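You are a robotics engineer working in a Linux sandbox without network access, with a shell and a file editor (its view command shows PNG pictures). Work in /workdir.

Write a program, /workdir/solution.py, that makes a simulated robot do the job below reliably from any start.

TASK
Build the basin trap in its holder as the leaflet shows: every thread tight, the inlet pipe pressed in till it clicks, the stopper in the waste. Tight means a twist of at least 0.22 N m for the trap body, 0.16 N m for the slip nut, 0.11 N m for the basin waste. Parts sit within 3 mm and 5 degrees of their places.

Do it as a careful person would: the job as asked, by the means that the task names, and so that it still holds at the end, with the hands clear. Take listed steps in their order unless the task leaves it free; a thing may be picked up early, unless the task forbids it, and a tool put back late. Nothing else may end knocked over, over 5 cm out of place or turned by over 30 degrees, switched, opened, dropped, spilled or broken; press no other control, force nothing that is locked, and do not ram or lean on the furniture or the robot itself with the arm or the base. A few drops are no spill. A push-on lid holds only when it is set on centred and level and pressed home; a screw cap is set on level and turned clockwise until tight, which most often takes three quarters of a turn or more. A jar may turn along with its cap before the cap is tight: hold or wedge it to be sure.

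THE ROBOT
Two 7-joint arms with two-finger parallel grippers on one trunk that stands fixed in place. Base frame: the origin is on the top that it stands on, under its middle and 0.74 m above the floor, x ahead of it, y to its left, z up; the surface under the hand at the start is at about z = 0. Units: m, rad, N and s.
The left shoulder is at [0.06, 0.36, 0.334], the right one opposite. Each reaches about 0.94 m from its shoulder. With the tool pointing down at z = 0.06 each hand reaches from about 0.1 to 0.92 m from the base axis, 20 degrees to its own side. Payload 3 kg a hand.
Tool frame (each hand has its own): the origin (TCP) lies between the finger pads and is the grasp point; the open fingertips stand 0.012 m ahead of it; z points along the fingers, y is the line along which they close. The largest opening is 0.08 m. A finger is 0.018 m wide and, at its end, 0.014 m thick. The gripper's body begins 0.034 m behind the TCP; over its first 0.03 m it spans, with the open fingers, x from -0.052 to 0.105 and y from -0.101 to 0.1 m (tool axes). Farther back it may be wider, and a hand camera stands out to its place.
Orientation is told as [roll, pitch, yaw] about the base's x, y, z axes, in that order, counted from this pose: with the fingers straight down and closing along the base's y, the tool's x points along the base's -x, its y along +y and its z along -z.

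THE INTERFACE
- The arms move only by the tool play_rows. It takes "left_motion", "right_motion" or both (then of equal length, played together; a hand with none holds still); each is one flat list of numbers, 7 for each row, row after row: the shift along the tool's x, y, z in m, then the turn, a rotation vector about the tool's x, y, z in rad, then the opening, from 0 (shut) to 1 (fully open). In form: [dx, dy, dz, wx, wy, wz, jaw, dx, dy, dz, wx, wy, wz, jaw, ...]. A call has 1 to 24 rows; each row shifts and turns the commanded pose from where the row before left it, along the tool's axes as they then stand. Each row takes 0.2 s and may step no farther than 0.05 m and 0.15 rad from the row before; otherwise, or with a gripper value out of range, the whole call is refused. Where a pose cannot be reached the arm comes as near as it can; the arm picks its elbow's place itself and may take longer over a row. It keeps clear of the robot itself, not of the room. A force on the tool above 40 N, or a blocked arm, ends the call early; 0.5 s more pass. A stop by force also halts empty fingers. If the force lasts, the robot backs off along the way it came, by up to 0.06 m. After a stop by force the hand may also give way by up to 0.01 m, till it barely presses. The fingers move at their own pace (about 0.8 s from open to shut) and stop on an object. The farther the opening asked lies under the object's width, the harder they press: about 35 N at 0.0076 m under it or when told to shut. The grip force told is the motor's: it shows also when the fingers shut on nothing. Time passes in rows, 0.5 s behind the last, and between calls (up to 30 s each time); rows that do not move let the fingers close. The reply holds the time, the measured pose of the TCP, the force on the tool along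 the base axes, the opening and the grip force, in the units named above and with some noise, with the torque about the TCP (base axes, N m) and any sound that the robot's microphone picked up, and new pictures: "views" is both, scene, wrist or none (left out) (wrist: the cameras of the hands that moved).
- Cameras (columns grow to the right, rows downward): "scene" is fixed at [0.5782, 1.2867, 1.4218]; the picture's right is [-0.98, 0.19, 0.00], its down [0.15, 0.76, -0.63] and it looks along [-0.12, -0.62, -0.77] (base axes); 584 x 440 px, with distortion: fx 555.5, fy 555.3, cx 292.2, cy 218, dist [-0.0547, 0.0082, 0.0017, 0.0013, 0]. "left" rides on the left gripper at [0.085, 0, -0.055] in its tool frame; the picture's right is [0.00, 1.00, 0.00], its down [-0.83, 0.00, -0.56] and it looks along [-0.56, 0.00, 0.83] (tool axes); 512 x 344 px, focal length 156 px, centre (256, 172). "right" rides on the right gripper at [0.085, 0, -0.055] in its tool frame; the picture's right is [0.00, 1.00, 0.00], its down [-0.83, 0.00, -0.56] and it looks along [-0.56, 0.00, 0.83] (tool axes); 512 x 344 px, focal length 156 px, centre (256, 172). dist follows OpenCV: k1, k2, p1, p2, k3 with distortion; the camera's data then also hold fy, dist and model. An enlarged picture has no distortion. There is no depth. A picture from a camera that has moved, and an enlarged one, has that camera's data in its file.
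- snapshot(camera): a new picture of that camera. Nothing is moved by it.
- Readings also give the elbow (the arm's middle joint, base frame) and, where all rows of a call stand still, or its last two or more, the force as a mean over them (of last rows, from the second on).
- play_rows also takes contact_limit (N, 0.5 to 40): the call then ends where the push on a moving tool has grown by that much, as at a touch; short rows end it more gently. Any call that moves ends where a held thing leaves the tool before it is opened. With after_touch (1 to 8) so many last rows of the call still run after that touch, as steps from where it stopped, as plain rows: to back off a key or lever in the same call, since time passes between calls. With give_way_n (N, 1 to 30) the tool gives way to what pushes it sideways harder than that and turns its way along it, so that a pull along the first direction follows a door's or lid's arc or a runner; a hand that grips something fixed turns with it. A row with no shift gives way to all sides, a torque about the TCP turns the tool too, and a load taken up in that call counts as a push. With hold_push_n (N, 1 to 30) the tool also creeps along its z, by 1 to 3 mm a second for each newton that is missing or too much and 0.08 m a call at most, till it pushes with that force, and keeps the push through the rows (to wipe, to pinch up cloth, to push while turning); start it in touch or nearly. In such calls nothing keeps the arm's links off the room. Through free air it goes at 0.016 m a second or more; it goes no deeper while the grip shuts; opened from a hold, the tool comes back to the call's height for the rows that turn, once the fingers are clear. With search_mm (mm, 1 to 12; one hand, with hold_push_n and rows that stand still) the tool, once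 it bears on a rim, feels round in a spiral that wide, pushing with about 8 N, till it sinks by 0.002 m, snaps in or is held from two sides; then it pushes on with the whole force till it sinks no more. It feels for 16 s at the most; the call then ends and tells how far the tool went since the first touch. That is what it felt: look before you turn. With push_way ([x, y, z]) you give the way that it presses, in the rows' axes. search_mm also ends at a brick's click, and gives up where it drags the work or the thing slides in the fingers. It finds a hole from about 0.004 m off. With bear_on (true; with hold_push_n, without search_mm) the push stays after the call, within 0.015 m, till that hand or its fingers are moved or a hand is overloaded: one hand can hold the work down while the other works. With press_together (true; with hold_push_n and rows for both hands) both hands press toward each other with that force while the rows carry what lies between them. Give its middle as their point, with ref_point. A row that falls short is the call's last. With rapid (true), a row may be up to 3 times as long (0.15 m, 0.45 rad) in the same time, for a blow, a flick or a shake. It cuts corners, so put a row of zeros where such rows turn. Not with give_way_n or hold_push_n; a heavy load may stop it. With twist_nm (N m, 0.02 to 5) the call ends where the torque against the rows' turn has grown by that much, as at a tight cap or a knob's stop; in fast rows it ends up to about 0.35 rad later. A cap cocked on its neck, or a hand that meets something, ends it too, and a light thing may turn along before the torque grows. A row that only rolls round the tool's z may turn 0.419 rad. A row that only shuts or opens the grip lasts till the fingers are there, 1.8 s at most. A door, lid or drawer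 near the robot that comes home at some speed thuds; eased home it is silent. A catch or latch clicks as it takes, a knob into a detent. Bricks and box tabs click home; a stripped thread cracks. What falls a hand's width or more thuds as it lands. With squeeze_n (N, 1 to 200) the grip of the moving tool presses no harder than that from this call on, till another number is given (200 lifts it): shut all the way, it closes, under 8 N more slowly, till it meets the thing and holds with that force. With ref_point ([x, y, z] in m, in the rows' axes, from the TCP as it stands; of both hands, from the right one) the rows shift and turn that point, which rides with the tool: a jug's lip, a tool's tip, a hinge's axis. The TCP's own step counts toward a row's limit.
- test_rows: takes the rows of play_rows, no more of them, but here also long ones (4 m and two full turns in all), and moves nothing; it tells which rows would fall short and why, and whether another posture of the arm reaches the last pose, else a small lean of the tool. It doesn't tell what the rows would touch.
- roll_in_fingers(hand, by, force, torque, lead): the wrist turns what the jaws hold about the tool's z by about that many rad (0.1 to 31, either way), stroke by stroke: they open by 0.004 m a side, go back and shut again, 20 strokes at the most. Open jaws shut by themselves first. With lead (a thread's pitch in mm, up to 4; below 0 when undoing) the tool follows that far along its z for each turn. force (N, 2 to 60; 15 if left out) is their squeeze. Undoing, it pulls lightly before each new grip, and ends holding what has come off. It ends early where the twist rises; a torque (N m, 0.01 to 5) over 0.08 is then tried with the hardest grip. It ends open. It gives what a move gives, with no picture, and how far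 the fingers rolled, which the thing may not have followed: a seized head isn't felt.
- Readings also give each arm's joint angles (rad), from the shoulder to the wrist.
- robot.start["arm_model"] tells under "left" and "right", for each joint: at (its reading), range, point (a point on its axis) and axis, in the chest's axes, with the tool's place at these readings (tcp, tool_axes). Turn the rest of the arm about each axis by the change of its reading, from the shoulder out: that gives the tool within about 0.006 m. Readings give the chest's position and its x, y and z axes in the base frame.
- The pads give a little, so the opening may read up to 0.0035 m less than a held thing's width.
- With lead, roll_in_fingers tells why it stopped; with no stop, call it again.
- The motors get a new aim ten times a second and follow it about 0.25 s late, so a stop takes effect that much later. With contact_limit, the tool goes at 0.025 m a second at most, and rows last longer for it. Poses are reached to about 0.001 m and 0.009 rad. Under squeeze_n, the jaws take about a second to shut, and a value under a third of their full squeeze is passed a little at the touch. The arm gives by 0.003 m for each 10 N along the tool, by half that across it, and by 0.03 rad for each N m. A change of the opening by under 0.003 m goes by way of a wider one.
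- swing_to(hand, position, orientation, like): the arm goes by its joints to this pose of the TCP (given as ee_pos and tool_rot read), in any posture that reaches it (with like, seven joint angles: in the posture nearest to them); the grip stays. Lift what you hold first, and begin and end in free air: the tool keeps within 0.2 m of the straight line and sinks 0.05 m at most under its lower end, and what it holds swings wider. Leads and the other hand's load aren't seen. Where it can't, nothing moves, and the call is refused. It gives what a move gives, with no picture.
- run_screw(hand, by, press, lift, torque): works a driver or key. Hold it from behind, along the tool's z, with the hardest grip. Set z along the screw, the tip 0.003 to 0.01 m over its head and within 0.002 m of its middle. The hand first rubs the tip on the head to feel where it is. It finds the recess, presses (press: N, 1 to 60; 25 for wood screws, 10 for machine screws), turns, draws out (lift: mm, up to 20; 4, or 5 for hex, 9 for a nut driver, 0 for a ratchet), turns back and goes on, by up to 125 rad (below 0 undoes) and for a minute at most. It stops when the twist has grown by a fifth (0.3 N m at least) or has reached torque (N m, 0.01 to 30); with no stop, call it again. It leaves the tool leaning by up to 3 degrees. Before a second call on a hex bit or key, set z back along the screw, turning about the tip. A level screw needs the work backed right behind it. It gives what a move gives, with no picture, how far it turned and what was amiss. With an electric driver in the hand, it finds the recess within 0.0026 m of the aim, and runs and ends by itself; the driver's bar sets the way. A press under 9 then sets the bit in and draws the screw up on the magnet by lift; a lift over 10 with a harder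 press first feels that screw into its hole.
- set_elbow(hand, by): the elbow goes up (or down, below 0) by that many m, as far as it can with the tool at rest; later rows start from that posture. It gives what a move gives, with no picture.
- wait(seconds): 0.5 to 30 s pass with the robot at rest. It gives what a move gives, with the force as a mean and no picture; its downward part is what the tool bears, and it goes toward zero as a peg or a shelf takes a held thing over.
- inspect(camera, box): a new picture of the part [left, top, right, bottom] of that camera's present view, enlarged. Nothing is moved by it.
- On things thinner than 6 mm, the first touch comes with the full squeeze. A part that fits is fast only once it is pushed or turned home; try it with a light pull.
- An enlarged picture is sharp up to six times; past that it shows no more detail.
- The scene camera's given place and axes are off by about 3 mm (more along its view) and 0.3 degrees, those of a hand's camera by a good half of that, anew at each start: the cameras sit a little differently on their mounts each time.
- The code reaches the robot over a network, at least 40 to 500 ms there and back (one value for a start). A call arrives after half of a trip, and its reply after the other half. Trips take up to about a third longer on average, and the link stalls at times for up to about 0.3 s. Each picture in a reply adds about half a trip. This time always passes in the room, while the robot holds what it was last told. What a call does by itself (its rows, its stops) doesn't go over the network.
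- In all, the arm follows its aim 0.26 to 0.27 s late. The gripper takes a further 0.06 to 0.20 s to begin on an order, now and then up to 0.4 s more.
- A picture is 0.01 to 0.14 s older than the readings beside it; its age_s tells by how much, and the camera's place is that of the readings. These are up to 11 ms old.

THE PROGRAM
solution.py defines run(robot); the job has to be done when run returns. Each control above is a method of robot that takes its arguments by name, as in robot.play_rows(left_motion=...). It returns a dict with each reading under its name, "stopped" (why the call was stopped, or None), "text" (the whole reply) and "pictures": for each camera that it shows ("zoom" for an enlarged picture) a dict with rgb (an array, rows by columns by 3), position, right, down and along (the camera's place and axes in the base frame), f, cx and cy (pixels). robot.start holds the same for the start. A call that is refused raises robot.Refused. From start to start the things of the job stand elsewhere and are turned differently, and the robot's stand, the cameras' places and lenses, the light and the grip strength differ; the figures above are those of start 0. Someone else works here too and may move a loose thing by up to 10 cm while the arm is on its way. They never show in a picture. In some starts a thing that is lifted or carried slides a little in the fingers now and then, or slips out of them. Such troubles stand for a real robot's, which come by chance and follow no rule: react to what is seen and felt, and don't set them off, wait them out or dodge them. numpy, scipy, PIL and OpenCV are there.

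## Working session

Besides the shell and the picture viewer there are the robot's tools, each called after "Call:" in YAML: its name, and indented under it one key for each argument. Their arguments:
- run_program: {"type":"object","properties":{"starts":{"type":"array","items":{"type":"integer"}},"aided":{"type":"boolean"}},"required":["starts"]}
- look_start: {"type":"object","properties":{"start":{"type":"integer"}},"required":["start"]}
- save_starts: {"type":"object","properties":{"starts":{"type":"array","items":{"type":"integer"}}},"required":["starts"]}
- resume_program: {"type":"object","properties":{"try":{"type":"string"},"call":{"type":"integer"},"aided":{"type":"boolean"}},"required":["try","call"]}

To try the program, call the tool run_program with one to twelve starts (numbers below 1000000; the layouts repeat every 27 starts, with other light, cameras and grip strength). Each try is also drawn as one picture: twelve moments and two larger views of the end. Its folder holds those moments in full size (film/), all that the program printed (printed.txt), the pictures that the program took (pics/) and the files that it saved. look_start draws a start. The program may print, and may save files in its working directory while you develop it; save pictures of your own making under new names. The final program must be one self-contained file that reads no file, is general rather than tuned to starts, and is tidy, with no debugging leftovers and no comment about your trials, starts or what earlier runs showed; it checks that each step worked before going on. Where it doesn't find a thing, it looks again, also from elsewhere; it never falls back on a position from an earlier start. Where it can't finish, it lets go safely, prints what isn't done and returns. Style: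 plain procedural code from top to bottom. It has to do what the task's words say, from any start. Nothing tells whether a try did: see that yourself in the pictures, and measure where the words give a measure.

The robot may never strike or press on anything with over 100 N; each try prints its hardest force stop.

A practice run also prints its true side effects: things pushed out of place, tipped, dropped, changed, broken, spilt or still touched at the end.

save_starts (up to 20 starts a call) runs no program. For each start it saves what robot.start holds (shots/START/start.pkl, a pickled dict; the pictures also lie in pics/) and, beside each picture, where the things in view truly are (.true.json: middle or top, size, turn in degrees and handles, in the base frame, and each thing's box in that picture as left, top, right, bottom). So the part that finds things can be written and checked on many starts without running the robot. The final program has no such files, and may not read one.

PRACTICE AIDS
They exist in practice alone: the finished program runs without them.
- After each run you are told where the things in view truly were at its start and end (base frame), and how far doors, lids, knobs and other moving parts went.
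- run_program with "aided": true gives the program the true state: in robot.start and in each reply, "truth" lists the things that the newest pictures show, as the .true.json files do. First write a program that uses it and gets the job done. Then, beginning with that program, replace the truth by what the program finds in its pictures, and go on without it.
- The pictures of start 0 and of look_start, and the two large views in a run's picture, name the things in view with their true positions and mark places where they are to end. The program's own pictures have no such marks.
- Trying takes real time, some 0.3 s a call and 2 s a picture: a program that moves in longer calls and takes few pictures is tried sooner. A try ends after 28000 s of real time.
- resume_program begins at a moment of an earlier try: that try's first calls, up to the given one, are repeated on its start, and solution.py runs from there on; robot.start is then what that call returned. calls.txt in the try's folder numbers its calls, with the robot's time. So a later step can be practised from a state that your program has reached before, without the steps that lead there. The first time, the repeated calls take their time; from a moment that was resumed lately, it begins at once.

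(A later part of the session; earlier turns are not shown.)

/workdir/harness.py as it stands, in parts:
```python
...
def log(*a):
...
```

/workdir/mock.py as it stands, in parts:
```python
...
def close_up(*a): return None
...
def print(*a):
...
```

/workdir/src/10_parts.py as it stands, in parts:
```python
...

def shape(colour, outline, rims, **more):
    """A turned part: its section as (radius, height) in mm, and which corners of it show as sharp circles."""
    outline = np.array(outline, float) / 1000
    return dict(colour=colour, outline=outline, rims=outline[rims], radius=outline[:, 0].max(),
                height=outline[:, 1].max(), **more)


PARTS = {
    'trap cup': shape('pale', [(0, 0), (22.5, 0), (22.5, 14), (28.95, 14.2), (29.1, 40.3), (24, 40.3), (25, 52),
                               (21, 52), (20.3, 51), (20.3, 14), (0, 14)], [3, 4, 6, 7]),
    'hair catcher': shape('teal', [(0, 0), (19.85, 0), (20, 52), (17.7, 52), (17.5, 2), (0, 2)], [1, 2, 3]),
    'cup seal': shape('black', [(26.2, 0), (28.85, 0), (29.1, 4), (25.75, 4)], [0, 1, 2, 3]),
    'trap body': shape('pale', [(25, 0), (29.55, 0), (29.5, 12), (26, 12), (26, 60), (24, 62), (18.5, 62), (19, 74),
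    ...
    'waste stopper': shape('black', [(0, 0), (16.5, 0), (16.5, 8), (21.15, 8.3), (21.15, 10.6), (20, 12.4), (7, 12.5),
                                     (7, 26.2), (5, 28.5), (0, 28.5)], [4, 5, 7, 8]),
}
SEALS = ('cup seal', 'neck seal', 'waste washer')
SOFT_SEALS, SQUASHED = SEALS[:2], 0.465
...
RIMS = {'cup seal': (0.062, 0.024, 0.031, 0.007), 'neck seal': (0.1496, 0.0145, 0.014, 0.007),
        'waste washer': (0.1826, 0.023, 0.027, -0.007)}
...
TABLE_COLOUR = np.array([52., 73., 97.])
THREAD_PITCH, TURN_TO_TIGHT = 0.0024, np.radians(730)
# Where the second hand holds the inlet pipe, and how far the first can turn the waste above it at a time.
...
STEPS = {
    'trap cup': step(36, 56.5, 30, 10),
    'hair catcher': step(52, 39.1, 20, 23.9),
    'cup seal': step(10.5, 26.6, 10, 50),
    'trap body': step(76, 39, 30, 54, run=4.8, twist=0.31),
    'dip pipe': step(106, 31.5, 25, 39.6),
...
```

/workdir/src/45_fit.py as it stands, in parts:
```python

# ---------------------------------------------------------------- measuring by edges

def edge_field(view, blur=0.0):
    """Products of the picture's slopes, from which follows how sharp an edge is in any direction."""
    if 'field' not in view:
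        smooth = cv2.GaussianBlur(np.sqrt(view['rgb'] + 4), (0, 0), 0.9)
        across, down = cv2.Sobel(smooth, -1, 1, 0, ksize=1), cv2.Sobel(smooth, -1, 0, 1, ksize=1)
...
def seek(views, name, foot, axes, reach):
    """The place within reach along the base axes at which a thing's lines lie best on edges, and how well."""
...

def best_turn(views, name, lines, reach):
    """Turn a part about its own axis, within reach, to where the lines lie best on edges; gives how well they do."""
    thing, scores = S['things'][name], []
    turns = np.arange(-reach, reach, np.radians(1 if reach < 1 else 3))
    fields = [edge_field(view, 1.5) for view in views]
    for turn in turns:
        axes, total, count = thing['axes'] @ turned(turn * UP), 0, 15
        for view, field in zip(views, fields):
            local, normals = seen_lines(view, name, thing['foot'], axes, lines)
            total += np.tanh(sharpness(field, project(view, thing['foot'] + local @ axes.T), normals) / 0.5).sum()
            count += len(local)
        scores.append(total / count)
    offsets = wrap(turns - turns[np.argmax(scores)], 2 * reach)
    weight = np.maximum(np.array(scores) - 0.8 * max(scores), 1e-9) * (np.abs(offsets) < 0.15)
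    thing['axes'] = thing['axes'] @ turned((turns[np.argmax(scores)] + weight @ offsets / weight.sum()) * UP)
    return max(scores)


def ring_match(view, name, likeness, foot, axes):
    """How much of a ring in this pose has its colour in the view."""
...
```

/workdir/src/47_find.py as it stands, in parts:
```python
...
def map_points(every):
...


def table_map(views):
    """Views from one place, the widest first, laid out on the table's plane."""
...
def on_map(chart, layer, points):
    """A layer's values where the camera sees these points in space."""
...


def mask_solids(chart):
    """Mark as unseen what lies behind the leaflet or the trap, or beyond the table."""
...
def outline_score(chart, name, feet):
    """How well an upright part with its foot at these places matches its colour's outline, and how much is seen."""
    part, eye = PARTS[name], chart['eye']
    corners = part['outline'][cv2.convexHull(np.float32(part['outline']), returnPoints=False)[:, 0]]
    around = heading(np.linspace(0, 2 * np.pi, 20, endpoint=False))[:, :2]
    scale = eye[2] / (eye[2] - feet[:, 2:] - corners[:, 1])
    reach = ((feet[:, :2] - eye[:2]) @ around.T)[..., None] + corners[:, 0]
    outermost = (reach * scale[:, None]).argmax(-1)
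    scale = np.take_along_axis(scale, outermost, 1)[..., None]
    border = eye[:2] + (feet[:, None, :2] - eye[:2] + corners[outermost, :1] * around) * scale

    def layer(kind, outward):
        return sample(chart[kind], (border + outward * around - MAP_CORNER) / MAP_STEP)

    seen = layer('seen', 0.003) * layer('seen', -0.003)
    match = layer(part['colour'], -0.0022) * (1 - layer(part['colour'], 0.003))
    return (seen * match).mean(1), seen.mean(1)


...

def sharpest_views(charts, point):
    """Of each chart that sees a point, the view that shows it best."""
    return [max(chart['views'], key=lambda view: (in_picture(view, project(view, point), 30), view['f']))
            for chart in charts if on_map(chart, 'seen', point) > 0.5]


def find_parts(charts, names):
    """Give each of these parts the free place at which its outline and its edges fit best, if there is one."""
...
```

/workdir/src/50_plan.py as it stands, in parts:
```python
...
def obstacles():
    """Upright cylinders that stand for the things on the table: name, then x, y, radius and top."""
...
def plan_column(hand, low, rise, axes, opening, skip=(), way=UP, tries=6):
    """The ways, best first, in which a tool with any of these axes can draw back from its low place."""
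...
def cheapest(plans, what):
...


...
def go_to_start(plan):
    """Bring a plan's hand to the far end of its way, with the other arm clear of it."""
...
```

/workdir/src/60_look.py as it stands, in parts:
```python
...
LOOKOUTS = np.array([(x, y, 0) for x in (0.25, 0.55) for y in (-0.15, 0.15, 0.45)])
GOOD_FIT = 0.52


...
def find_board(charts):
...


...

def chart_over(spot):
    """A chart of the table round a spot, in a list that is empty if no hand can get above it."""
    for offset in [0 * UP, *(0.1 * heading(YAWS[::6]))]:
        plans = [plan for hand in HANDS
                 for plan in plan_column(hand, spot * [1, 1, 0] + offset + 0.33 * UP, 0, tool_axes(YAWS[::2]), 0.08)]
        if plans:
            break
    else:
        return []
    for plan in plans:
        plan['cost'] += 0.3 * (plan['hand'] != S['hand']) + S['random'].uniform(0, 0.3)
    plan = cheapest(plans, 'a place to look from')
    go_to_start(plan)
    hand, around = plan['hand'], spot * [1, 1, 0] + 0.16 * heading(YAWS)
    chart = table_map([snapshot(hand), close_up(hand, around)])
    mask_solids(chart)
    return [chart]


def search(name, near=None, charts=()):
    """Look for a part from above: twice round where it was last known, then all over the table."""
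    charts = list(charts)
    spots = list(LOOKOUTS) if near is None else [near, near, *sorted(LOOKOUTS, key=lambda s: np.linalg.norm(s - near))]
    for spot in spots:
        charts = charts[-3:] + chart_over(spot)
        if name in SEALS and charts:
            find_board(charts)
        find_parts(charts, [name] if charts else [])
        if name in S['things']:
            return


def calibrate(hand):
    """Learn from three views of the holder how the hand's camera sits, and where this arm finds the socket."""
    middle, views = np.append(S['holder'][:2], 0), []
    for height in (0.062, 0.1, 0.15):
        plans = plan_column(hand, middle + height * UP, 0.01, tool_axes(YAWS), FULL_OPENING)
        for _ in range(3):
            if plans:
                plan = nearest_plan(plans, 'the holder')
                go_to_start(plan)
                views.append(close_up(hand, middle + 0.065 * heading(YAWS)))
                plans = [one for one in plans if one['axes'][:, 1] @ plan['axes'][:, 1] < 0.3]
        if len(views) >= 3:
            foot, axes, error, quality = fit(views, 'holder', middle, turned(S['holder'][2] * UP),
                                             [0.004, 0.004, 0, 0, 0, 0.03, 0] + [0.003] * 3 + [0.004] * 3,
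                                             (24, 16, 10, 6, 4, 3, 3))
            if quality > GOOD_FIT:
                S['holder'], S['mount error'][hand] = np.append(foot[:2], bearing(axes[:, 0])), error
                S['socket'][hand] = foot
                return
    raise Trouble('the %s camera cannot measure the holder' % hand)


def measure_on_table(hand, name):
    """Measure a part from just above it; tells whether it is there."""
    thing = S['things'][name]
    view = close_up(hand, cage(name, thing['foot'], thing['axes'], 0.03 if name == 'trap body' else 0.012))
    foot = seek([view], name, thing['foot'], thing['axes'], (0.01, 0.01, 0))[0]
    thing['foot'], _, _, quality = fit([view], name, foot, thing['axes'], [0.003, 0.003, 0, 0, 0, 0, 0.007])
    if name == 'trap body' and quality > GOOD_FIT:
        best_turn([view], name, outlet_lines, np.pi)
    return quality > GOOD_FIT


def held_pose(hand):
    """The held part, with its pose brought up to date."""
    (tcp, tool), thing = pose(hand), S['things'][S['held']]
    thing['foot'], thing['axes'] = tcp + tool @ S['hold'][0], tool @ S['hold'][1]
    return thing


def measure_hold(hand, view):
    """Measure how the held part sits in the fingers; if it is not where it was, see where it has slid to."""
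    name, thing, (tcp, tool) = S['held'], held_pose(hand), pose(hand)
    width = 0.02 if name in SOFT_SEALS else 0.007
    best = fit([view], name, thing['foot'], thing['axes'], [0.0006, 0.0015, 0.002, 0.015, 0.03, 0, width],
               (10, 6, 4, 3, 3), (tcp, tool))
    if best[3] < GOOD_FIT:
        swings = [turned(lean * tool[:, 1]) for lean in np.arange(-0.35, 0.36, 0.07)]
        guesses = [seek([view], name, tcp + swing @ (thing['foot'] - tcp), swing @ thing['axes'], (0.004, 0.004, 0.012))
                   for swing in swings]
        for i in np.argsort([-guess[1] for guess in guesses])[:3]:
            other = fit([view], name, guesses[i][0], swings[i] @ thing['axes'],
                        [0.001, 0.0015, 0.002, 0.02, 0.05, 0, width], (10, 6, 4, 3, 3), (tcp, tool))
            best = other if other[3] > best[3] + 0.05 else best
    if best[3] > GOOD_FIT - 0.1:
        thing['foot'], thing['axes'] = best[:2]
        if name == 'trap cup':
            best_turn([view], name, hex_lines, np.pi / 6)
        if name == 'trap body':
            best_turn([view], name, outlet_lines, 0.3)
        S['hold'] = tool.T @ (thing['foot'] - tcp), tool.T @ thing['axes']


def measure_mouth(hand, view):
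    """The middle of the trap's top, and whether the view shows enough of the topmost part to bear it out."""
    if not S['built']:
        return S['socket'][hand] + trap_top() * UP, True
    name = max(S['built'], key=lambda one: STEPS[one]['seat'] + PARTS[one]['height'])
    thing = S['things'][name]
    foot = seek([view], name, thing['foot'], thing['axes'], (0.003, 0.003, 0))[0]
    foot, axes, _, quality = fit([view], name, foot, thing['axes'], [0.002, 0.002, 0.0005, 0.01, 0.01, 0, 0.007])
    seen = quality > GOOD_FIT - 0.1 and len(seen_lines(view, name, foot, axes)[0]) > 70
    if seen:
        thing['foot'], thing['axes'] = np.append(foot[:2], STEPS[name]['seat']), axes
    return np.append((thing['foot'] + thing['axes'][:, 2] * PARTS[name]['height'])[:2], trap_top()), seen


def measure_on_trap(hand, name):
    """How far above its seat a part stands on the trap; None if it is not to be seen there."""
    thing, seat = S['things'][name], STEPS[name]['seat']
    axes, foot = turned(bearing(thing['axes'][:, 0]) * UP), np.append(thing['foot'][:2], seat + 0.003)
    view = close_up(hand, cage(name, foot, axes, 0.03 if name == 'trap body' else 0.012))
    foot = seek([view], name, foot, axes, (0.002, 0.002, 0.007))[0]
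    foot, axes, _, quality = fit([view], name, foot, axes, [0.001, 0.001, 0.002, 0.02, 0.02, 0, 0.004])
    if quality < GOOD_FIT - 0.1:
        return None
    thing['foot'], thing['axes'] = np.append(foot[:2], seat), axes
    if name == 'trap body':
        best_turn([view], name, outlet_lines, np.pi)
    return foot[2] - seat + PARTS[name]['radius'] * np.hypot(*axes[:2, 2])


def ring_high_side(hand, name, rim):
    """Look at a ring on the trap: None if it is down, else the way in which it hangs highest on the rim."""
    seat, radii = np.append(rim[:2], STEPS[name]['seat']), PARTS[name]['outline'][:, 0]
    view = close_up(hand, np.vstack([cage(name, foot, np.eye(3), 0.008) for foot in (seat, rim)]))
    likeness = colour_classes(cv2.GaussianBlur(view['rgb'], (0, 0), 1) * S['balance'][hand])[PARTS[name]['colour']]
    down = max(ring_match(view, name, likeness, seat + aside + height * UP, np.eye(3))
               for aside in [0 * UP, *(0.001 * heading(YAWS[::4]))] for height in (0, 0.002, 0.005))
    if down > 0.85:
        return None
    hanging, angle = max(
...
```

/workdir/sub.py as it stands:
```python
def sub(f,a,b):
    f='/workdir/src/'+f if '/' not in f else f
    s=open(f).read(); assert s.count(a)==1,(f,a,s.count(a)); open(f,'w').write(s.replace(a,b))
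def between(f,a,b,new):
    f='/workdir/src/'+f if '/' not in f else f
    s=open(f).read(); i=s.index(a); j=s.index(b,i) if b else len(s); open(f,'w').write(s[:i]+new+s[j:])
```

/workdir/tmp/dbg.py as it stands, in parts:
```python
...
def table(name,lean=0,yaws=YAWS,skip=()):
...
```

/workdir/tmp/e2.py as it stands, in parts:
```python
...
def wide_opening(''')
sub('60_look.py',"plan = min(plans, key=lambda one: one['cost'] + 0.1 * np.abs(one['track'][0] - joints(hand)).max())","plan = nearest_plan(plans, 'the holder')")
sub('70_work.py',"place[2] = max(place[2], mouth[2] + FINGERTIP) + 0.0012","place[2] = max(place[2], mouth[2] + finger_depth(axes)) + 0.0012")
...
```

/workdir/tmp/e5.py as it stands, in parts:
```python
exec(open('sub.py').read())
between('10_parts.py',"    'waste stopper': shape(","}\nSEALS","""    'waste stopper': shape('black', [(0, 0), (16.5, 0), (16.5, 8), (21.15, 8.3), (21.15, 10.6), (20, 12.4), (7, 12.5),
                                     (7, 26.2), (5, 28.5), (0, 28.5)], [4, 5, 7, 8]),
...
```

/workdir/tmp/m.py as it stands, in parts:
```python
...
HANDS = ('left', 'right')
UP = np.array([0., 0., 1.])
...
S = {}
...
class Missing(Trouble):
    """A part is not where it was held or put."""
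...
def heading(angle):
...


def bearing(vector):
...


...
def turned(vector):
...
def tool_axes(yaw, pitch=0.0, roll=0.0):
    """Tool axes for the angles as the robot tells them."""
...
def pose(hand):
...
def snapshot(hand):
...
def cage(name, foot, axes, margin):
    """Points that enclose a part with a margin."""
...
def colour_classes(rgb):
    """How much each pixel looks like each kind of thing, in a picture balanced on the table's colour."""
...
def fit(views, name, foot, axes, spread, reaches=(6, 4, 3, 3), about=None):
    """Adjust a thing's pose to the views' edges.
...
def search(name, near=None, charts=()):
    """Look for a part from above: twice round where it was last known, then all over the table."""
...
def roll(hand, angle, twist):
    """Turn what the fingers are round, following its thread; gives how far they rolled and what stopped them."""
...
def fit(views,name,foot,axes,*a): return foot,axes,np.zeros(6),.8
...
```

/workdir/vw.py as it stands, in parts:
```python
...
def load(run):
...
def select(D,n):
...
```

View /workdir/tmp/a.png

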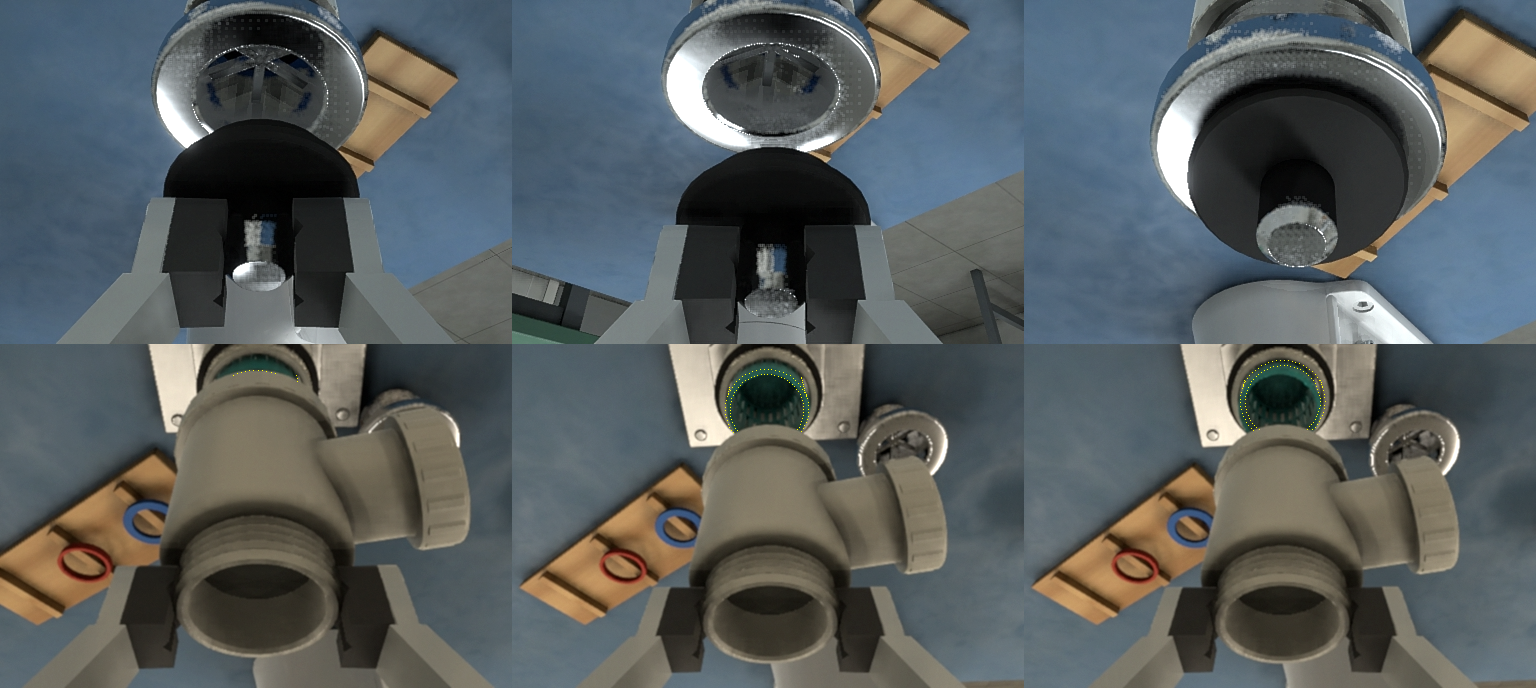

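```bash
cd /workdir && cat > tmp/d4.py <<'E'
exec(open('/workdir/vw.py').read().split("if __name__")[0])
import re
for run in '033_start1 034_start0 034_start12 034_start17 037_start6 037_start7 037_start15 037_start17'.split():
    D=load(run); L=open(glob.glob(f'runs/{run}*/log.txt')[0]).read().split('\n'); V={k:v['readings'] for k,v,_ in D['views']}; out={}
    for i,l in enumerate(L):
        if 'roll_in_fingers' in l and 'TEXT' not in l:
            n=int(l.split()[0]); h='left' if l.split()[3]=='l' else 'right'; a=max(k for k in V if k<n); b=min(k for k in V if k>n)
            m=re.search(r'rolled: ([-\d.]+) \| strokes: (\d+)',L[i+1]); out.setdefault((h,a,b),[]).append(f'{float(m[1]):.1f}/{m[2]}')
    for (h,a,b),r in out.items(): print(run[4:],h[0],np.round(V[a][h+'_joint angles'],1)[[0,2,6]],np.round(V[b][h+'_joint angles'],1)[[0,2,6]],r)
E
python3 tmp/d4.py; awk '/== build_in basin waste/,/== build_in waste stopper/' runs/037_start17/log.txt | cut -c1-170 | grep -v "inspect\|wait\|TEXT" | awk '/^(45[0-9]|55[0-9]|56[0-9]) |^[ =P]/' | head -70
```

```text
start1 r [ 0.9 -0.1  0.2] [ 0.5  0.3 -0.4] ['7.3/3', '5.4/4']
start1 r [0.8 0.  1.3] [0.5 0.3 0.4] ['9.2/4', '6.1/4']
start1 l [0.5 0.4 1. ] [ 0.2  0.3 -2.8] ['7.9/4', '7.9/4']
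start1 r [ 0.8 -0.  -2.8] [ 0.8  0.  -0.2] ['7.9/4', '7.9/4']
start1 r [ 0.9 -0.  -1.5] [ 0.8  0.  -0.2] ['7.9/4', '7.9/4']
start1 r [ 0.8 -0.  -1.5] [ 0.8  0.  -0.2] ['7.9/4', '7.9/4']
start1 r [ 0.8 -0.  -1.5] [ 0.8  0.  -0.2] ['7.9/4', '7.9/4']
start1 r [ 0.9 -0.  -1.5] [ 0.8  0.  -0.2] ['7.9/4', '7.9/4']
start0 l [0.6 0.  0.4] [ 0.7 -0.1 -2.2] ['7.3/4', '5.1/4']
start0 r [ 1.1 -0.  -2.9] [ 1.   0.  -0.5] ['9.2/4', '6.5/5']
start0 l [ 0.6 -0.   0.1] [ 0.1  0.2 -2.8] ['8.6/4', '8.6/5']
start12 r [ 1.1 -0.   1.4] [0.8 0.4 0.7] ['7.3/4', '4.7/4']
start12 r [ 1.2 -0.1  1.4] [0.7 0.4 0.5] ['9.2/4', '6.0/4']
start12 r [ 1.   0.1 -0.7] [ 1.1 -0.  -2. ] ['8.6/4', '8.6/4']
start17 l [ 1.  -0.  -3.1] [ 0.8  0.1 -2.3] ['7.3/4', '4.6/4']
start17 r [ 1.1  0.1 -3.1] [ 0.7  0.5 -0.8] ['9.2/4', '6.6/5']
start6 l [ 0.7  0.  -2.6] [ 0.6  0.  -2. ] ['7.3/4', '5.3/4']
start6 r [1.  0.  1.6] [ 1.1 -0.1  0.7] ['9.2/4', '6.4/4']
start6 r [1.  0.  1.3] [ 1.1 -0.   0. ] ['8.6/4', '8.6/4']
start7 l [ 0.6 -0.  -3.4] [ 0.4  0.2 -0.7] ['7.3/4', '5.4/5']
start7 r [ 1.  0. -1.] [ 1.2 -0.1  1.2] ['9.2/4', '5.9/4']
start7 r [ 1.   0.1 -2.1] [ 2.3 -1.4  2.1] ['4.4/8']
start7 r [ 1.1 -0.  -1.6] [ 1.1 -0.  -1.6] ['-7.4/4']
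start7 r [ 1.1 -0.  -1.6] [ 1.   0.  -2.6] ['8.6/4', '8.6/4']
start15 l [ 0.8  0.  -2.6] [ 0.5  0.3 -2. ] ['7.3/4', '5.1/4']
start15 r [ 0.9  0.  -1.9] [ 1.4 -0.4  0.5] ['9.2/4', '6.6/4']
start15 l [ 0.9 -0.   1.1] [ 0.1  0.3 -2.8] ['8.6/4', '8.6/5']
start17 l [0.9 0.  0.6] [ 0.9  0.  -2.3] ['7.3/4', '5.3/4']
start17 r [ 1.2 -0.1 -3.1] [ 1.3 -0.1 -0.8] ['9.2/4', '6.6/5']
start17 r [ 1.3 -0.2 -1.5] [1.1 0.1 1.1] ['8.6/4', '8.6/4']
== build_in basin waste
   grasp basin waste right cost=8.01 angles [ 0.     -0.6    -2.0944] q [ 1.41  0.54  0.07  2.13  0.24  1.04 -2.89]
   fit basin waste q=0.67 foot [0.0638 0.0928 0.    ] moved [0.  0.2 0. ] tilt=0.000 err_mm=[0.8 0.8 0. ] 
   grasp basin waste right cost=8.01 angles [ 0.     -0.6    -2.0944] q [ 1.41  0.55  0.07  2.12  0.23  1.04 -2.89]
   fit basin waste q=0.16 foot [0.0563 0.0968 0.    ] moved [-0.5 -0.4  0. ] tilt=0.000 err_mm=[ 55.3 -16.2   0. ] 
   found basin waste [0.0008 0.1121 0.    ] err_mm=[-0.2 -0.9  0. ]
   grasp basin waste right cost=8.78 angles [ 0.     -0.6    -2.3562] q [ 1.37  0.56  0.2   2.13  0.38  0.94 -2.66]
   fit basin waste q=0.73 foot [0.0025 0.1141 0.    ] moved [-0.1  0.2  0. ] tilt=0.000 err_mm=[1.5 1.1 0. ] 
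450 t=893.1 play_rows r {'contact_limit': 6} x1 d=[10.5 -0.4 25.5] w=-0.00 jaw=0.080 -> [0.0068 0.1179 0.058 ] op=0.0798 F=[1.0, -0.5, -0.6]   
451 t=894.3 play_rows r {'contact_limit': 6} x1 d=[ 4.  -0.4 12.2] w=0.00 jaw=0.080 -> [0.0034 0.1154 0.0455] op=0.0798 F=[0.7, -0.5, -0.8]   
452 t=895.1 play_rows r {'contact_limit': 6} x1 d=[2.4 0.3 6.3] w=0.00 jaw=0.080 -> [0.0021 0.1147 0.0389] op=0.0798 F=[-0.4, -1.1, -0.6]   
453 t=896.6 play_rows r {'squeeze_n': 30} x2 d=[0. 0. 0.] w=0.00 jaw=0.000 -> [0.0024 0.1144 0.0387] op=0.0569 F=[0.5, 0.1, -1.0]   
454 t=897.7 play_rows r  x2 d=[-20.4   0.2 -54.4] w=0.00 jaw=0.000 -> [0.0132 0.1236 0.0958] op=0.0468 F=[-1.1, -0.2, -1.1]   
PRINT Trying again: the basin waste slipped from the fingers
455 t=899.1 play_rows r  x2 d=[0. 0. 0.] w=0.00 jaw=0.080 -> [0.0132 0.1236 0.0951] op=0.0799 F=[0.0, 0.0, 1.0]   
456 t=902.5 swing_to r   -> [0.0796 0.0924 0.2015] op=0.0799 F=[0.3, 1.1, 1.0]   
457 t=903.8 swing_to r   -> [0.1355 0.0313 0.2832] op=0.0799 F=[0.2, 0.6, -0.5]   
458 t=906.4 swing_to r   -> [ 0.3372 -0.1434  0.442 ] op=0.0799 F=[-0.6, 0.1, 0.8]   
459 t=908.3 swing_to r   -> [ 0.2978 -0.3841  0.5703] op=0.0799 F=[0.4, -1.1, 0.4]   
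   found basin waste [0.0077 0.1212 0.    ] err_mm=[-0.3 -1.8  0. ]
   grasp basin waste right cost=9.30 angles [0.     0.6    0.5236] q [1.36 0.54 0.18 2.17 0.55 0.86 0.56]
   fit basin waste q=0.59 foot [0.0098 0.124  0.    ] moved [0.3 0.2 0. ] tilt=0.000 err_mm=[1.8 1.  0. ] 
   fit basin waste q=0.66 foot [-0.0896  0.2098  0.0684] moved [ 0.8 -0.4 -1.5] tilt=0.008 err_mm=[-0.6 -1.2 -0.6] 
   grasp basin waste left cost=7.91 angles [ 0.      0.6    -2.3562] q [ 2.36  0.16 -0.    2.87 -0.    0.71  0.  ]
   fit basin waste q=0.56 foot [-0.0907  0.2086  0.    ] moved [-0.3 -0.2  0. ] tilt=0.000 err_mm=[-0.7 -2.4  0. ] 
   fit basin waste q=0.68 foot [-0.0894  0.2088  0.0694] moved [ 1.1 -0.8 -0.7] tilt=0.009 err_mm=[-0.4 -2.2 -0.6] 
   grasp basin waste right cost=3.70 angles [0.     0.     1.8326] q [-0.21 -1.31  1.92  1.93  1.44  1.16 -0.76]
550 t=1089.4 swing_to l   -> [0.2959 0.1085 0.5304] op=0.0799 F=[-0.2, -0.5, 0.1]   
551 t=1091.1 swing_to l   -> [0.437  0.2447 0.497 ] op=0.0799 F=[-0.1, 1.2, -0.8]   
552 t=1092.8 swing_to l   -> [0.4888 0.4606 0.4549] op=0.0799 F=[-0.3, -0.7, -0.1]   
553 t=1094.6 swing_to l   -> [0.4076 0.693  0.404 ] op=0.0799 F=[-0.1, -1.4, -0.9]   
554 t=1097.1 swing_to l   -> [0.1999 0.8584 0.3455] op=0.0799 F=[-0.1, -0.7, 0.2]   
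PRINT Trying again: no free way for the right arm
   grasp basin waste right cost=5.44 angles [0.     0.     1.5708] q [-0.49 -0.88  2.32  1.97  0.98  0.75 -0.35]
556 t=1117.3 swing_to l   -> [0.0453 0.8768 0.3459] op=0.0799 F=[0.3, 0.3, -0.1]   
557 t=1118.8 swing_to l   -> [-0.1069  0.8492  0.3459] op=0.0799 F=[0.2, -0.9, -0.4]   
PRINT Trying again: no free way for the right arm
   grasp basin waste left cost=7.92 angles [ 0.      0.6    -2.3562] q [ 2.36  0.16 -0.    2.87  0.    0.71  0.  ]
559 t=1149.9 swing_to l   -> [0.2096 0.8214 0.4026] op=0.0799 F=[-0.6, 0.2, 0.5]   
560 t=1151.7 swing_to l   -> [0.4254 0.6153 0.4548] op=0.0799 F=[0.1, -0.9, 0.2]   
561 t=1153.5 swing_to l   -> [0.4587 0.3439 0.5018] op=0.0799 F=[-0.1, 0.2, -0.7]   
562 t=1156.0 swing_to l   -> [0.3281 0.1364 0.5413] op=0.0799 F=[-0.4, 0.2, 0.6]   
563 t=1157.7 swing_to l   -> [0.1188 0.0732 0.5737] op=0.0799 F=[0.1, -0.2, 0.6]   
564 t=1159.5 swing_to l   -> [-0.0527  0.1546  0.598 ] op=0.0799 F=[0.7, -0.6, 0.0]   
565 t=1160.7 swing_to l   -> [-0.1961  0.1442  0.5403] op=0.0799 F=[-1.0, -0.6, 0.3]   
566 t=1162.0 swing_to l   -> [-0.3327  0.2264  0.4707] op=0.0799 F=[0.0, -0.1, -0.4]   
567 t=1163.5 swing_to l   -> [-0.2531  0.1509  0.2557] op=0.0799 F=[-0.4, -0.3, 0.1]   
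568 t=1165.0 swing_to l   -> [-0.1004  0.2004  0.0842] op=0.0799 F=[-0.1, 0.1, -0.6]   
   fit basin waste q=0.57 foot [-0.0916  0.2106  0.    ] moved [-0.  -0.5  0. ] tilt=0.000 err_mm=[-1.6 -1.4  0. ] 
   fit basin waste q=0.60 foot [-0.0898  0.2099  0.0687] moved [ 0.7  0.3 -1.2] tilt=0.011 err_mm=[-0.8 -2.1 -0.3] 
   grasp basin waste left cost=7.77 angles [ 0.      0.6    -2.3562] q [ 2.36  0.16 -0.    2.87  0.    0.71  0.  ]
   fit basin waste q=0.56 foot [-0.0908  0.2111  0.    ] moved [-0.5 -0.7  0. ] tilt=0.000 err_mm=[-0.8 -1.9  0. ] 
   fit basin waste q=0.69 foot [-0.0893  0.2092  0.0694] moved [ 0.6 -0.3 -0.6] tilt=0.012 err_mm=[-0.3 -1.8 -0.6] 
   grasp basin waste right cost=4.29 angles [0.     0.     1.8326] q [ 2.65  0.89 -0.83  1.97  0.99  0.76 -0.62]
   fit basin waste q=0.77 foot [-0.089   0.2133  0.    ] moved [-0.2  0.4  0. ] tilt=0.000 err_mm=[-0.   1.3  0. ] 
== put_on right basin waste
   fit basin waste q=0.40 foot [0.2759 0.0778 0.2038] moved [ 0.1 -0.4 -0.4] tilt=0.014 err_mm=[ 0.9 -1.2  8.8] 
   fit basin waste q=0.70 foot [0.274  0.0797 0.1976] moved [ 1.3 -0.5 -0.1] tilt=0.038 err_mm=[-1.   0.7  2.6] 
   fit basin waste q=0.67 foot [0.2733 0.0802 0.1965] moved [ 0.1 -0.4  2.3] tilt=0.031 err_mm=[-1.7  1.2  1.5] 
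   fit basin waste q=0.57 foot [0.2759 0.0789 0.1979] moved [-0.9  0.8 -0.1] tilt=0.131 err_mm=[ 0.9 -0.1  2.9] 
   fit inlet pipe q=0.79 foot [0.2762 0.0773 0.1347] moved [0.  0.2 0.1] tilt=0.012 err_mm=[0.2 0.3 0.7] 
== secure right basin waste
== tighten_waste
   fit basin waste q=0.66 foot [0.2765 0.0781 0.1732] moved [-0.3  0.3  0.7] tilt=0.007 err_mm=[ 1.5  1.1 -0.8] 
   on_trap basin waste 0.00035044378697444013
   fit basin waste q=0.62 foot [0.2759 0.0786 0.173 ] moved [ 0.4 -0.   0. ] tilt=0.007 err_mm=[0.9 1.6 0. ] 
   on_trap basin waste 0.0002446403421323814
PRINT Done: basin waste
== build_in waste stopper
```

```bash
cd /workdir && for r in 033_start1 034_start0 034_start12 034_start17 037_start6 037_start7 037_start15 037_start17; do echo $r $(awk '/== put_on .* trap body/,/== build_in dip/' runs/$r/log.txt | grep "turn trap" | tail -2 | awk '{print $5,$7}') "|" $(awk '/== put_on .* trap cup/,/== build_in hair/' runs/$r/log.txt | grep "turn trap" | tail -1 | awk '{print $5,$7}'); done; cat > tmp/st3.py <<'E'
exec(open('/workdir/vw.py').read().split("if __name__")[0])
import re
cases=[]
for run in '034_start0 034_start12 037_start6 037_start7 037_start15 037_start17'.split():
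    D=load(run); L=open(glob.glob(f'runs/{run}*/log.txt')[0]).read().split('== build_in waste stopper')[1].split('\n')
    for i,l in enumerate(L):
        if 'inspect' in l and 'fit waste stopper' in L[i+1] and 'moved' in L[i+1]:
            m=re.search(r'foot \[(.*?)\].*err_mm=\[(.*?)\]',L[i+1]); cases.append((run,int(l.split()[0]),D,np.array(m[1].split(),float)))
o=PARTS['waste stopper']['outline']
for rims in ([4,5,7,8],[3,4,7,8],[3,4,8],[3,4,5,8],[3,5,8]):
    PARTS['waste stopper']['rims']=o[rims]; out=[]
    for run,n,D,foot in cases:
        v=select(D,n); r=fit([v],'waste stopper',foot,np.eye(3),[0.0015,0.0015,0.002,0.015,0.015,0,.007],(10,6,4,3,3)); out.append('%s%.2f'%('H' if S['held'] else 'T' if foot[2]<.1 else 'S',r[3]))
    print(rims,' '.join(sorted(out)))
E
python3 tmp/st3.py
```

```text
033_start1 yaw=-78.6 -78.0 yaw=-90.1 -90.0 | yaw=30.0 -90.0
034_start0 yaw=-124.6 -124.0 yaw=-134.7 -135.0 | yaw=-14.4 -74.0
034_start12 yaw=-125.1 -124.0 yaw=-133.6 -133.0 | yaw=-14.3 44.0
034_start17 yaw=-125.2 -126.0 yaw=-131.6 -132.0 | yaw=-134.5 -74.0
037_start6 yaw=-79.8 -81.0 yaw=-90.9 -92.0 | yaw=-29.9 29.0
037_start7 yaw=-125.3 -126.0 yaw=-136.1 -135.0 | yaw=-15.1 -16.0
037_start15 yaw=-80.2 -81.0 yaw=-86.6 -88.0 | yaw=-29.8 -91.0
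037_start17 yaw=-124.3 -124.0 yaw=-153.2 -153.0 | yaw=-75.6 -17.0
[4, 5, 7, 8] H0.34 H0.47 H0.51 H0.56 H0.56 H0.63 H0.64 H0.69 H0.78 S0.49 S0.69 S0.71 S0.73 S0.78 S0.81 T0.74 T0.83 T0.88 T0.89 T0.90 T0.90 T0.91
[3, 4, 7, 8] H0.39 H0.49 H0.51 H0.53 H0.54 H0.55 H0.56 H0.56 H0.87 S0.61 S0.74 S0.77 S0.77 S0.78 S0.79 T0.76 T0.79 T0.80 T0.81 T0.84 T0.84 T0.92
[3, 4, 8] H0.36 H0.51 H0.51 H0.53 H0.53 H0.53 H0.53 H0.56 H0.84 S0.52 S0.71 S0.72 S0.74 S0.75 S0.76 T0.71 T0.79 T0.81 T0.83 T0.83 T0.84 T0.91
[3, 4, 5, 8] H0.41 H0.42 H0.48 H0.52 H0.54 H0.57 H0.60 H0.64 H0.72 S0.46 S0.67 S0.71 S0.71 S0.73 S0.76 T0.69 T0.71 T0.72 T0.77 T0.78 T0.80 T0.82
[3, 5, 8] H0.40 H0.45 H0.64 H0.64 H0.64 H0.66 H0.67 H0.68 H0.68 S0.49 S0.64 S0.69 S0.70 S0.77 S0.77 T0.56 T0.71 T0.71 T0.71 T0.73 T0.75 T0.76
```

```bash
cd /workdir && cp -r src tmp/src_037
cat > tmp/e6.py <<'E'
exec(open('sub.py').read())
sub('10_parts.py',"(0, 28.5)], [4, 5, 7, 8])","(0, 28.5)], [3, 5, 8])")
sub('10_parts.py',"np.radians(730)","np.radians(732)")
sub('10_parts.py','''    outline = np.array(outline, float) / 1000
    return dict(colour=colour, outline=outline, rims=outline[rims], radius=outline[:, 0].max(),
                height=outline[:, 1].max(), **more)
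''','''    outline = np.array(outline, float) / 1000
    hull = outline[cv2.convexHull(np.float32(outline), returnPoints=False)[:, 0]]
    sides = [side for side in np.roll(hull, -1, 0) - hull if side[1] > 0.012]
    return dict(colour=colour, outline=outline, rims=outline[rims], hull=hull, radius=outline[:, 0].max(),
                height=outline[:, 1].max(), lying=[np.arctan2(rise, out) for out, rise in sides])
''')
sub('10_parts.py','''def shape(colour, outline, rims, **more):
    """A turned part: its section as (radius, height) in mm, and which corners of it show as sharp circles."""''','''def shape(colour, outline, rims):
    """A turned part: its section as (radius, height) in mm, and which corners of it show as sharp circles.

    The long sides of the section's hull give the tilts at which the part can lie on the table.
    """''')
sub('47_find.py','''    part, eye = PARTS[name], chart['eye']
    corners = part['outline'][cv2.convexHull(np.float32(part['outline']), returnPoints=False)[:, 0]]
''','''    part, eye, corners = PARTS[name], chart['eye'], PARTS[name]['hull']
''')
# ---- fitting
sub('45_fit.py','''def best_turn(''','''def best_fit(view, name, guesses, reach, spread, about=None):
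    """The best of the fits that start within reach of any of these guesses of a part's foot and axes."""
    sought = sorted(((*seek([view], name, *guess, reach), guess[1]) for guess in guesses), key=lambda one: -one[1])
    return max((fit([view], name, foot, axes, spread, about=about) for foot, _, axes in sought[:6]),
               key=lambda one: one[3])


def fit_or_seek(view, name, guesses, reach, spread, about=None):
    """Fit a part from the first of the guesses; if that is poor, a clearly better fit from any of them wins."""
    wide = max(0.0015 * view['f'] / np.linalg.norm(guesses[0][0] - view['place']), 4)
    first = fit([view], name, *guesses[0], spread, (wide, (wide + 4) / 2, 4, 3, 3), about)
    if first[3] > SURE_FIT:
        return first
    other = best_fit(view, name, guesses, reach, spread, about)
    return other if other[3] > first[3] + 0.12 else first


def fit_fallen(view, name, middle, reach):
    """Fit a part that lies near a place in any pose, on the table or on the holder or the board there."""
    part = PARTS[name]
    under = max([top for thing, (x, y, radius, top) in obstacles() if thing in ('holder', 'board')
                 and np.hypot(middle[0] - x, middle[1] - y) < radius + part['radius']] + [0])
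    poses = [(0, 0)] + [(np.pi, 0)] * (name not in SEALS)
    poses += [(tilt, yaw) for tilt in part['lying'] for yaw in YAWS]
    poses += [(0.25, yaw) for yaw in YAWS[::3] if under]
    guesses = []
    for tilt, yaw in poses:
        axes = turned(yaw * UP) @ turned([0, tilt, 0])
        foot = middle - axes[:, 2] * part['height'] / 2
        guesses.append((np.append(foot[:2], foot_height(name, axes) + under / 2), axes))
    return best_fit(view, name, guesses, (reach, reach, under / 2), [0.003, 0.003, 0.002, 0.08, 0.08, 0.1, 0.004])


def best_turn(''')
sub('45_fit.py','''# ---------------------------------------------------------------- measuring by edges
''','''# ---------------------------------------------------------------- measuring by edges

# The shares of a thing's lines that edges bear out in a fit that is taken, and in one that is beyond doubt.
GOOD_FIT, SURE_FIT = 0.52, 0.65

''')
sub('60_look.py',"GOOD_FIT = 0.52\n","")
between('60_look.py','def chart_over(','def calibrate(','''def chart_over(spot):
    """A chart of the table round a spot, in a list that is empty if no hand can get above it."""
    for offset in [0 * UP, *(0.1 * heading(YAWS[::6]))]:
        plans = [plan for hand in HANDS
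                 for plan in plan_column(hand, spot * [1, 1, 0] + offset + 0.33 * UP, 0, tool_axes(YAWS[::2]), 0.08)]
        if plans:
            break
    else:
        return []
    for plan in plans:
        plan['cost'] += 0.3 * (plan['hand'] != S['hand']) + S['random'].uniform(0, 0.3)
    plan = cheapest(plans, 'a place to look from')
    go_to_start(plan)
    hand, around = plan['hand'], spot * [1, 1, 0] + 0.16 * heading(YAWS)
    chart = table_map([snapshot(hand), close_up(hand, around)])
    mask_solids(chart)
    return [chart]


def find_fallen(chart, name):
    """Look closely, from where the chart was just made, at each patch that may be the part in any pose."""
    hand, part = chart['views'][0]['hand'], PARTS[name]
    for middle in stray_patches(chart, name):
        view = close_up(hand, middle + (np.hypot(part['radius'], part['height'] / 2) + 0.03) * heading(YAWS))
        foot, axes, _, quality = fit_fallen(view, name, middle, 0.02)
        if quality > GOOD_FIT:
            S['things'][name] = dict(foot=foot, axes=axes)
            S['fallen'].add(name)
            if name == 'trap body':
                best_turn([view], name, outlet_lines, np.pi)
            return


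def search(name, near=None, charts=()):
    """Look for a part from above: twice round where it was last known, then all over the table."""
    charts = list(charts)
    spots = list(LOOKOUTS) if near is None else [near, near, *sorted(LOOKOUTS, key=lambda s: np.linalg.norm(s - near))]
    for spot in spots:
        for chart in chart_over(spot):
            charts = charts[-3:] + [chart]
            if name in SEALS:
                find_board(charts)
            if name not in S['fallen']:
                find_parts(charts, [name])
            if name not in S['things'] and near is not None:
                find_fallen(chart, name)
        if name in S['things']:
            return


''')
between('60_look.py','def measure_on_table(','def held_pose(','''def measure_on_table(hand, name):
    """Measure a part from just above it; tells whether it is there."""
    thing, fallen = S['things'][name], name in S['fallen']
    view = close_up(hand, cage(name, thing['foot'], thing['axes'], 0.03 if name == 'trap body' or fallen else 0.012))
    foot = seek([view], name, thing['foot'], thing['axes'], (0.01, 0.01, 0))[0]
    spread = [0.003, 0.003, 0.002, 0.08, 0.08, 0.1, 0.004] if fallen else [0.003, 0.003, 0, 0, 0, 0, 0.007]
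    fits = [fit([view], name, foot, thing['axes'], spread)]
    if fallen:
        fits.append(fit_fallen(view, name, foot + thing['axes'][:, 2] * PARTS[name]['height'] / 2, 0.02))
    thing['foot'], thing['axes'], _, quality = fits[-1] if fits[-1][3] > fits[0][3] + 0.03 else fits[0]
    if name == 'trap body' and quality > GOOD_FIT:
        best_turn([view], name, outlet_lines, np.pi)
    return quality > GOOD_FIT


''')
between('60_look.py',"    width = 0.02 if name in SOFT_SEALS","    if best[3] > GOOD_FIT - 0.1:","""    swings = [turned(lean * tool[:, 1]) for lean in sorted(0.07 * np.arange(-6, 7), key=abs)]
    best = fit_or_seek(view, name, [(tcp + swing @ (thing['foot'] - tcp), swing @ thing['axes']) for swing in swings],
                       (0.004, 0.004, 0.012),
                       [0.0006, 0.0015, 0.002, 0.015, 0.03, 0, 0.02 if name in SOFT_SEALS else 0.007], (tcp, tool))
""")
sub('60_look.py','''    foot = seek([view], name, thing['foot'], thing['axes'], (0.003, 0.003, 0))[0]
    foot, axes, _, quality = fit([view], name, foot, thing['axes'], [0.002, 0.002, 0.0005, 0.01, 0.01, 0, 0.007])
''','''    foot, axes, _, quality = fit_or_seek(view, name, [(thing['foot'], thing['axes'])], (0.003, 0.003, 0),
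                                         [0.0015, 0.0015, 0.0005, 0.01, 0.01, 0, 0.007])
''')
between('60_look.py','def measure_on_trap(','def ring_high_side(','''def measure_on_trap(hand, name):
    """How far above its seat a part stands on the trap, on its highest side; None if it is not to be seen there."""
    thing, seat = S['things'][name], STEPS[name]['seat']
    axes, foot = turned(bearing(thing['axes'][:, 0]) * UP), np.append(thing['foot'][:2], seat + 0.003)
    view = close_up(hand, cage(name, foot, axes, 0.03 if name == 'trap body' else 0.012))
    guesses = [(seek([view], name, foot, axes, (0.002, 0.002, 0.007))[0], axes), (foot + 0.009 * UP, axes)]
    guesses += [(foot + 0.003 * UP, turned(tilt * way) @ axes) for tilt in (0.15, 0.3) for way in heading(YAWS[::3])]
    foot, axes, _, quality = fit_or_seek(view, name, guesses, (0.005, 0.005, 0.006),
                                         [0.001, 0.001, 0.002, 0.03, 0.03, 0, 0.004])
    if quality < GOOD_FIT - 0.1:
        return None
    height = foot[2] - seat + PARTS[name]['radius'] * np.hypot(*axes[:2, 2])
    thing['foot'], thing['axes'] = np.append(foot[:2], foot[2] if height > 0.003 else seat), axes
    if name == 'trap body':
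        best_turn([view], name, outlet_lines, np.pi)
    return height


''')
between('60_look.py','def ring_high_side(',None,'''def ring_high_side(hand, name, rim, doubt):
    """Look at a ring on the trap: None if it is down beyond the doubt, else the way in which it hangs highest.

    A neck seal that is part of the way down its pipe counts as down, for the slip nut takes it along.
    """
    seat, radii = np.append(rim[:2], STEPS[name]['seat']), PARTS[name]['outline'][:, 0]
    view = close_up(hand, np.vstack([cage(name, foot, np.eye(3), 0.008) for foot in (seat, rim)]))
    likeness = colour_classes(cv2.GaussianBlur(view['rgb'], (0, 0), 1) * S['balance'][hand])[PARTS[name]['colour']]
    down = max(ring_match(view, name, likeness, seat + aside + height * UP, np.eye(3))
               for aside in [0 * UP, *(0.001 * heading(YAWS[::4]))]
               for height in ((0, 0.002, 0.005) if name == 'neck seal' else (0,)))
    hanging, angle = max(
        (ring_match(view, name, likeness, rim + (RIMS[name][1] - radius * np.cos(tilt)) * heading(angle)
                    - radius * np.sin(tilt) * UP, turned(tilt * np.cross(heading(angle), UP))), angle)
        for angle in YAWS for tilt in (0.05, 0.2, 0.32, 0.45) for radius in (radii.min(), radii.max()))
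    if max(down, hanging) < 0.45:
        raise Missing('the %s is not on the trap' % name)
    return None if down > hanging + doubt else heading(angle)
''')
sub('47_find.py','''def sharpest_views(''','''def stray_patches(chart, name):
    """The middles of the few largest patches of a part's colour that no known thing accounts for."""
    part, points, eye = PARTS[name], map_points(2).reshape(-1, 3), chart['eye']
    points = points[on_map(chart, part['colour'], points) * on_map(chart, 'seen', points) > 0.4]
    for thing, (x, y, radius, top) in obstacles():
        if thing != 'board' and (thing != 'holder' or part['colour'] in ('pale', 'chrome')):
            rays = points + (eye - points) * np.linspace(0, top / eye[2], 8)[:, None, None]
            points = points[np.hypot(rays[..., 0] - x, rays[..., 1] - y).min(0) > radius + 0.002]
    size, patches = np.hypot(part['radius'], part['height'] / 2) + 0.008, []
    while len(patches) < 3 and len(points) > 8:
        near = np.linalg.norm(points[::len(points) // 500 + 1, None] - points, axis=-1) < size
        middle = points[near[near.sum(1).argmax()]].mean(0)
        patches.append(middle + (eye - middle) * min(part['radius'], part['height'] / 2) / eye[2])
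        points = points[np.linalg.norm(points - middle, axis=1) > size]
    holder = np.append(S['holder'][:2], 0)
    if np.linalg.norm((eye - holder)[:2]) < 0.2:
        patches += list(holder + 0.055 * heading(YAWS[::4]))
    return patches


def sharpest_views(''')
E
python3 tmp/e6.py; cat > tmp/t.py <<'E'
import glob
exec(''.join(open(f).read() for f in sorted(glob.glob('/workdir/src/*.py'))))
for k,p in PARTS.items(): print(k,np.degrees(p['lying']).round(0))
E
python3 tmp/t.py
```

```text
trap cup [66. 90.]
hair catcher [90.]
cup seal []
trap body [ 94. 117.]
dip pipe [ 88. 100.]
neck seal []
slip nut [90.]
inlet pipe [69. 90.]
waste washer []
basin waste [73.]
waste stopper [133.]
```

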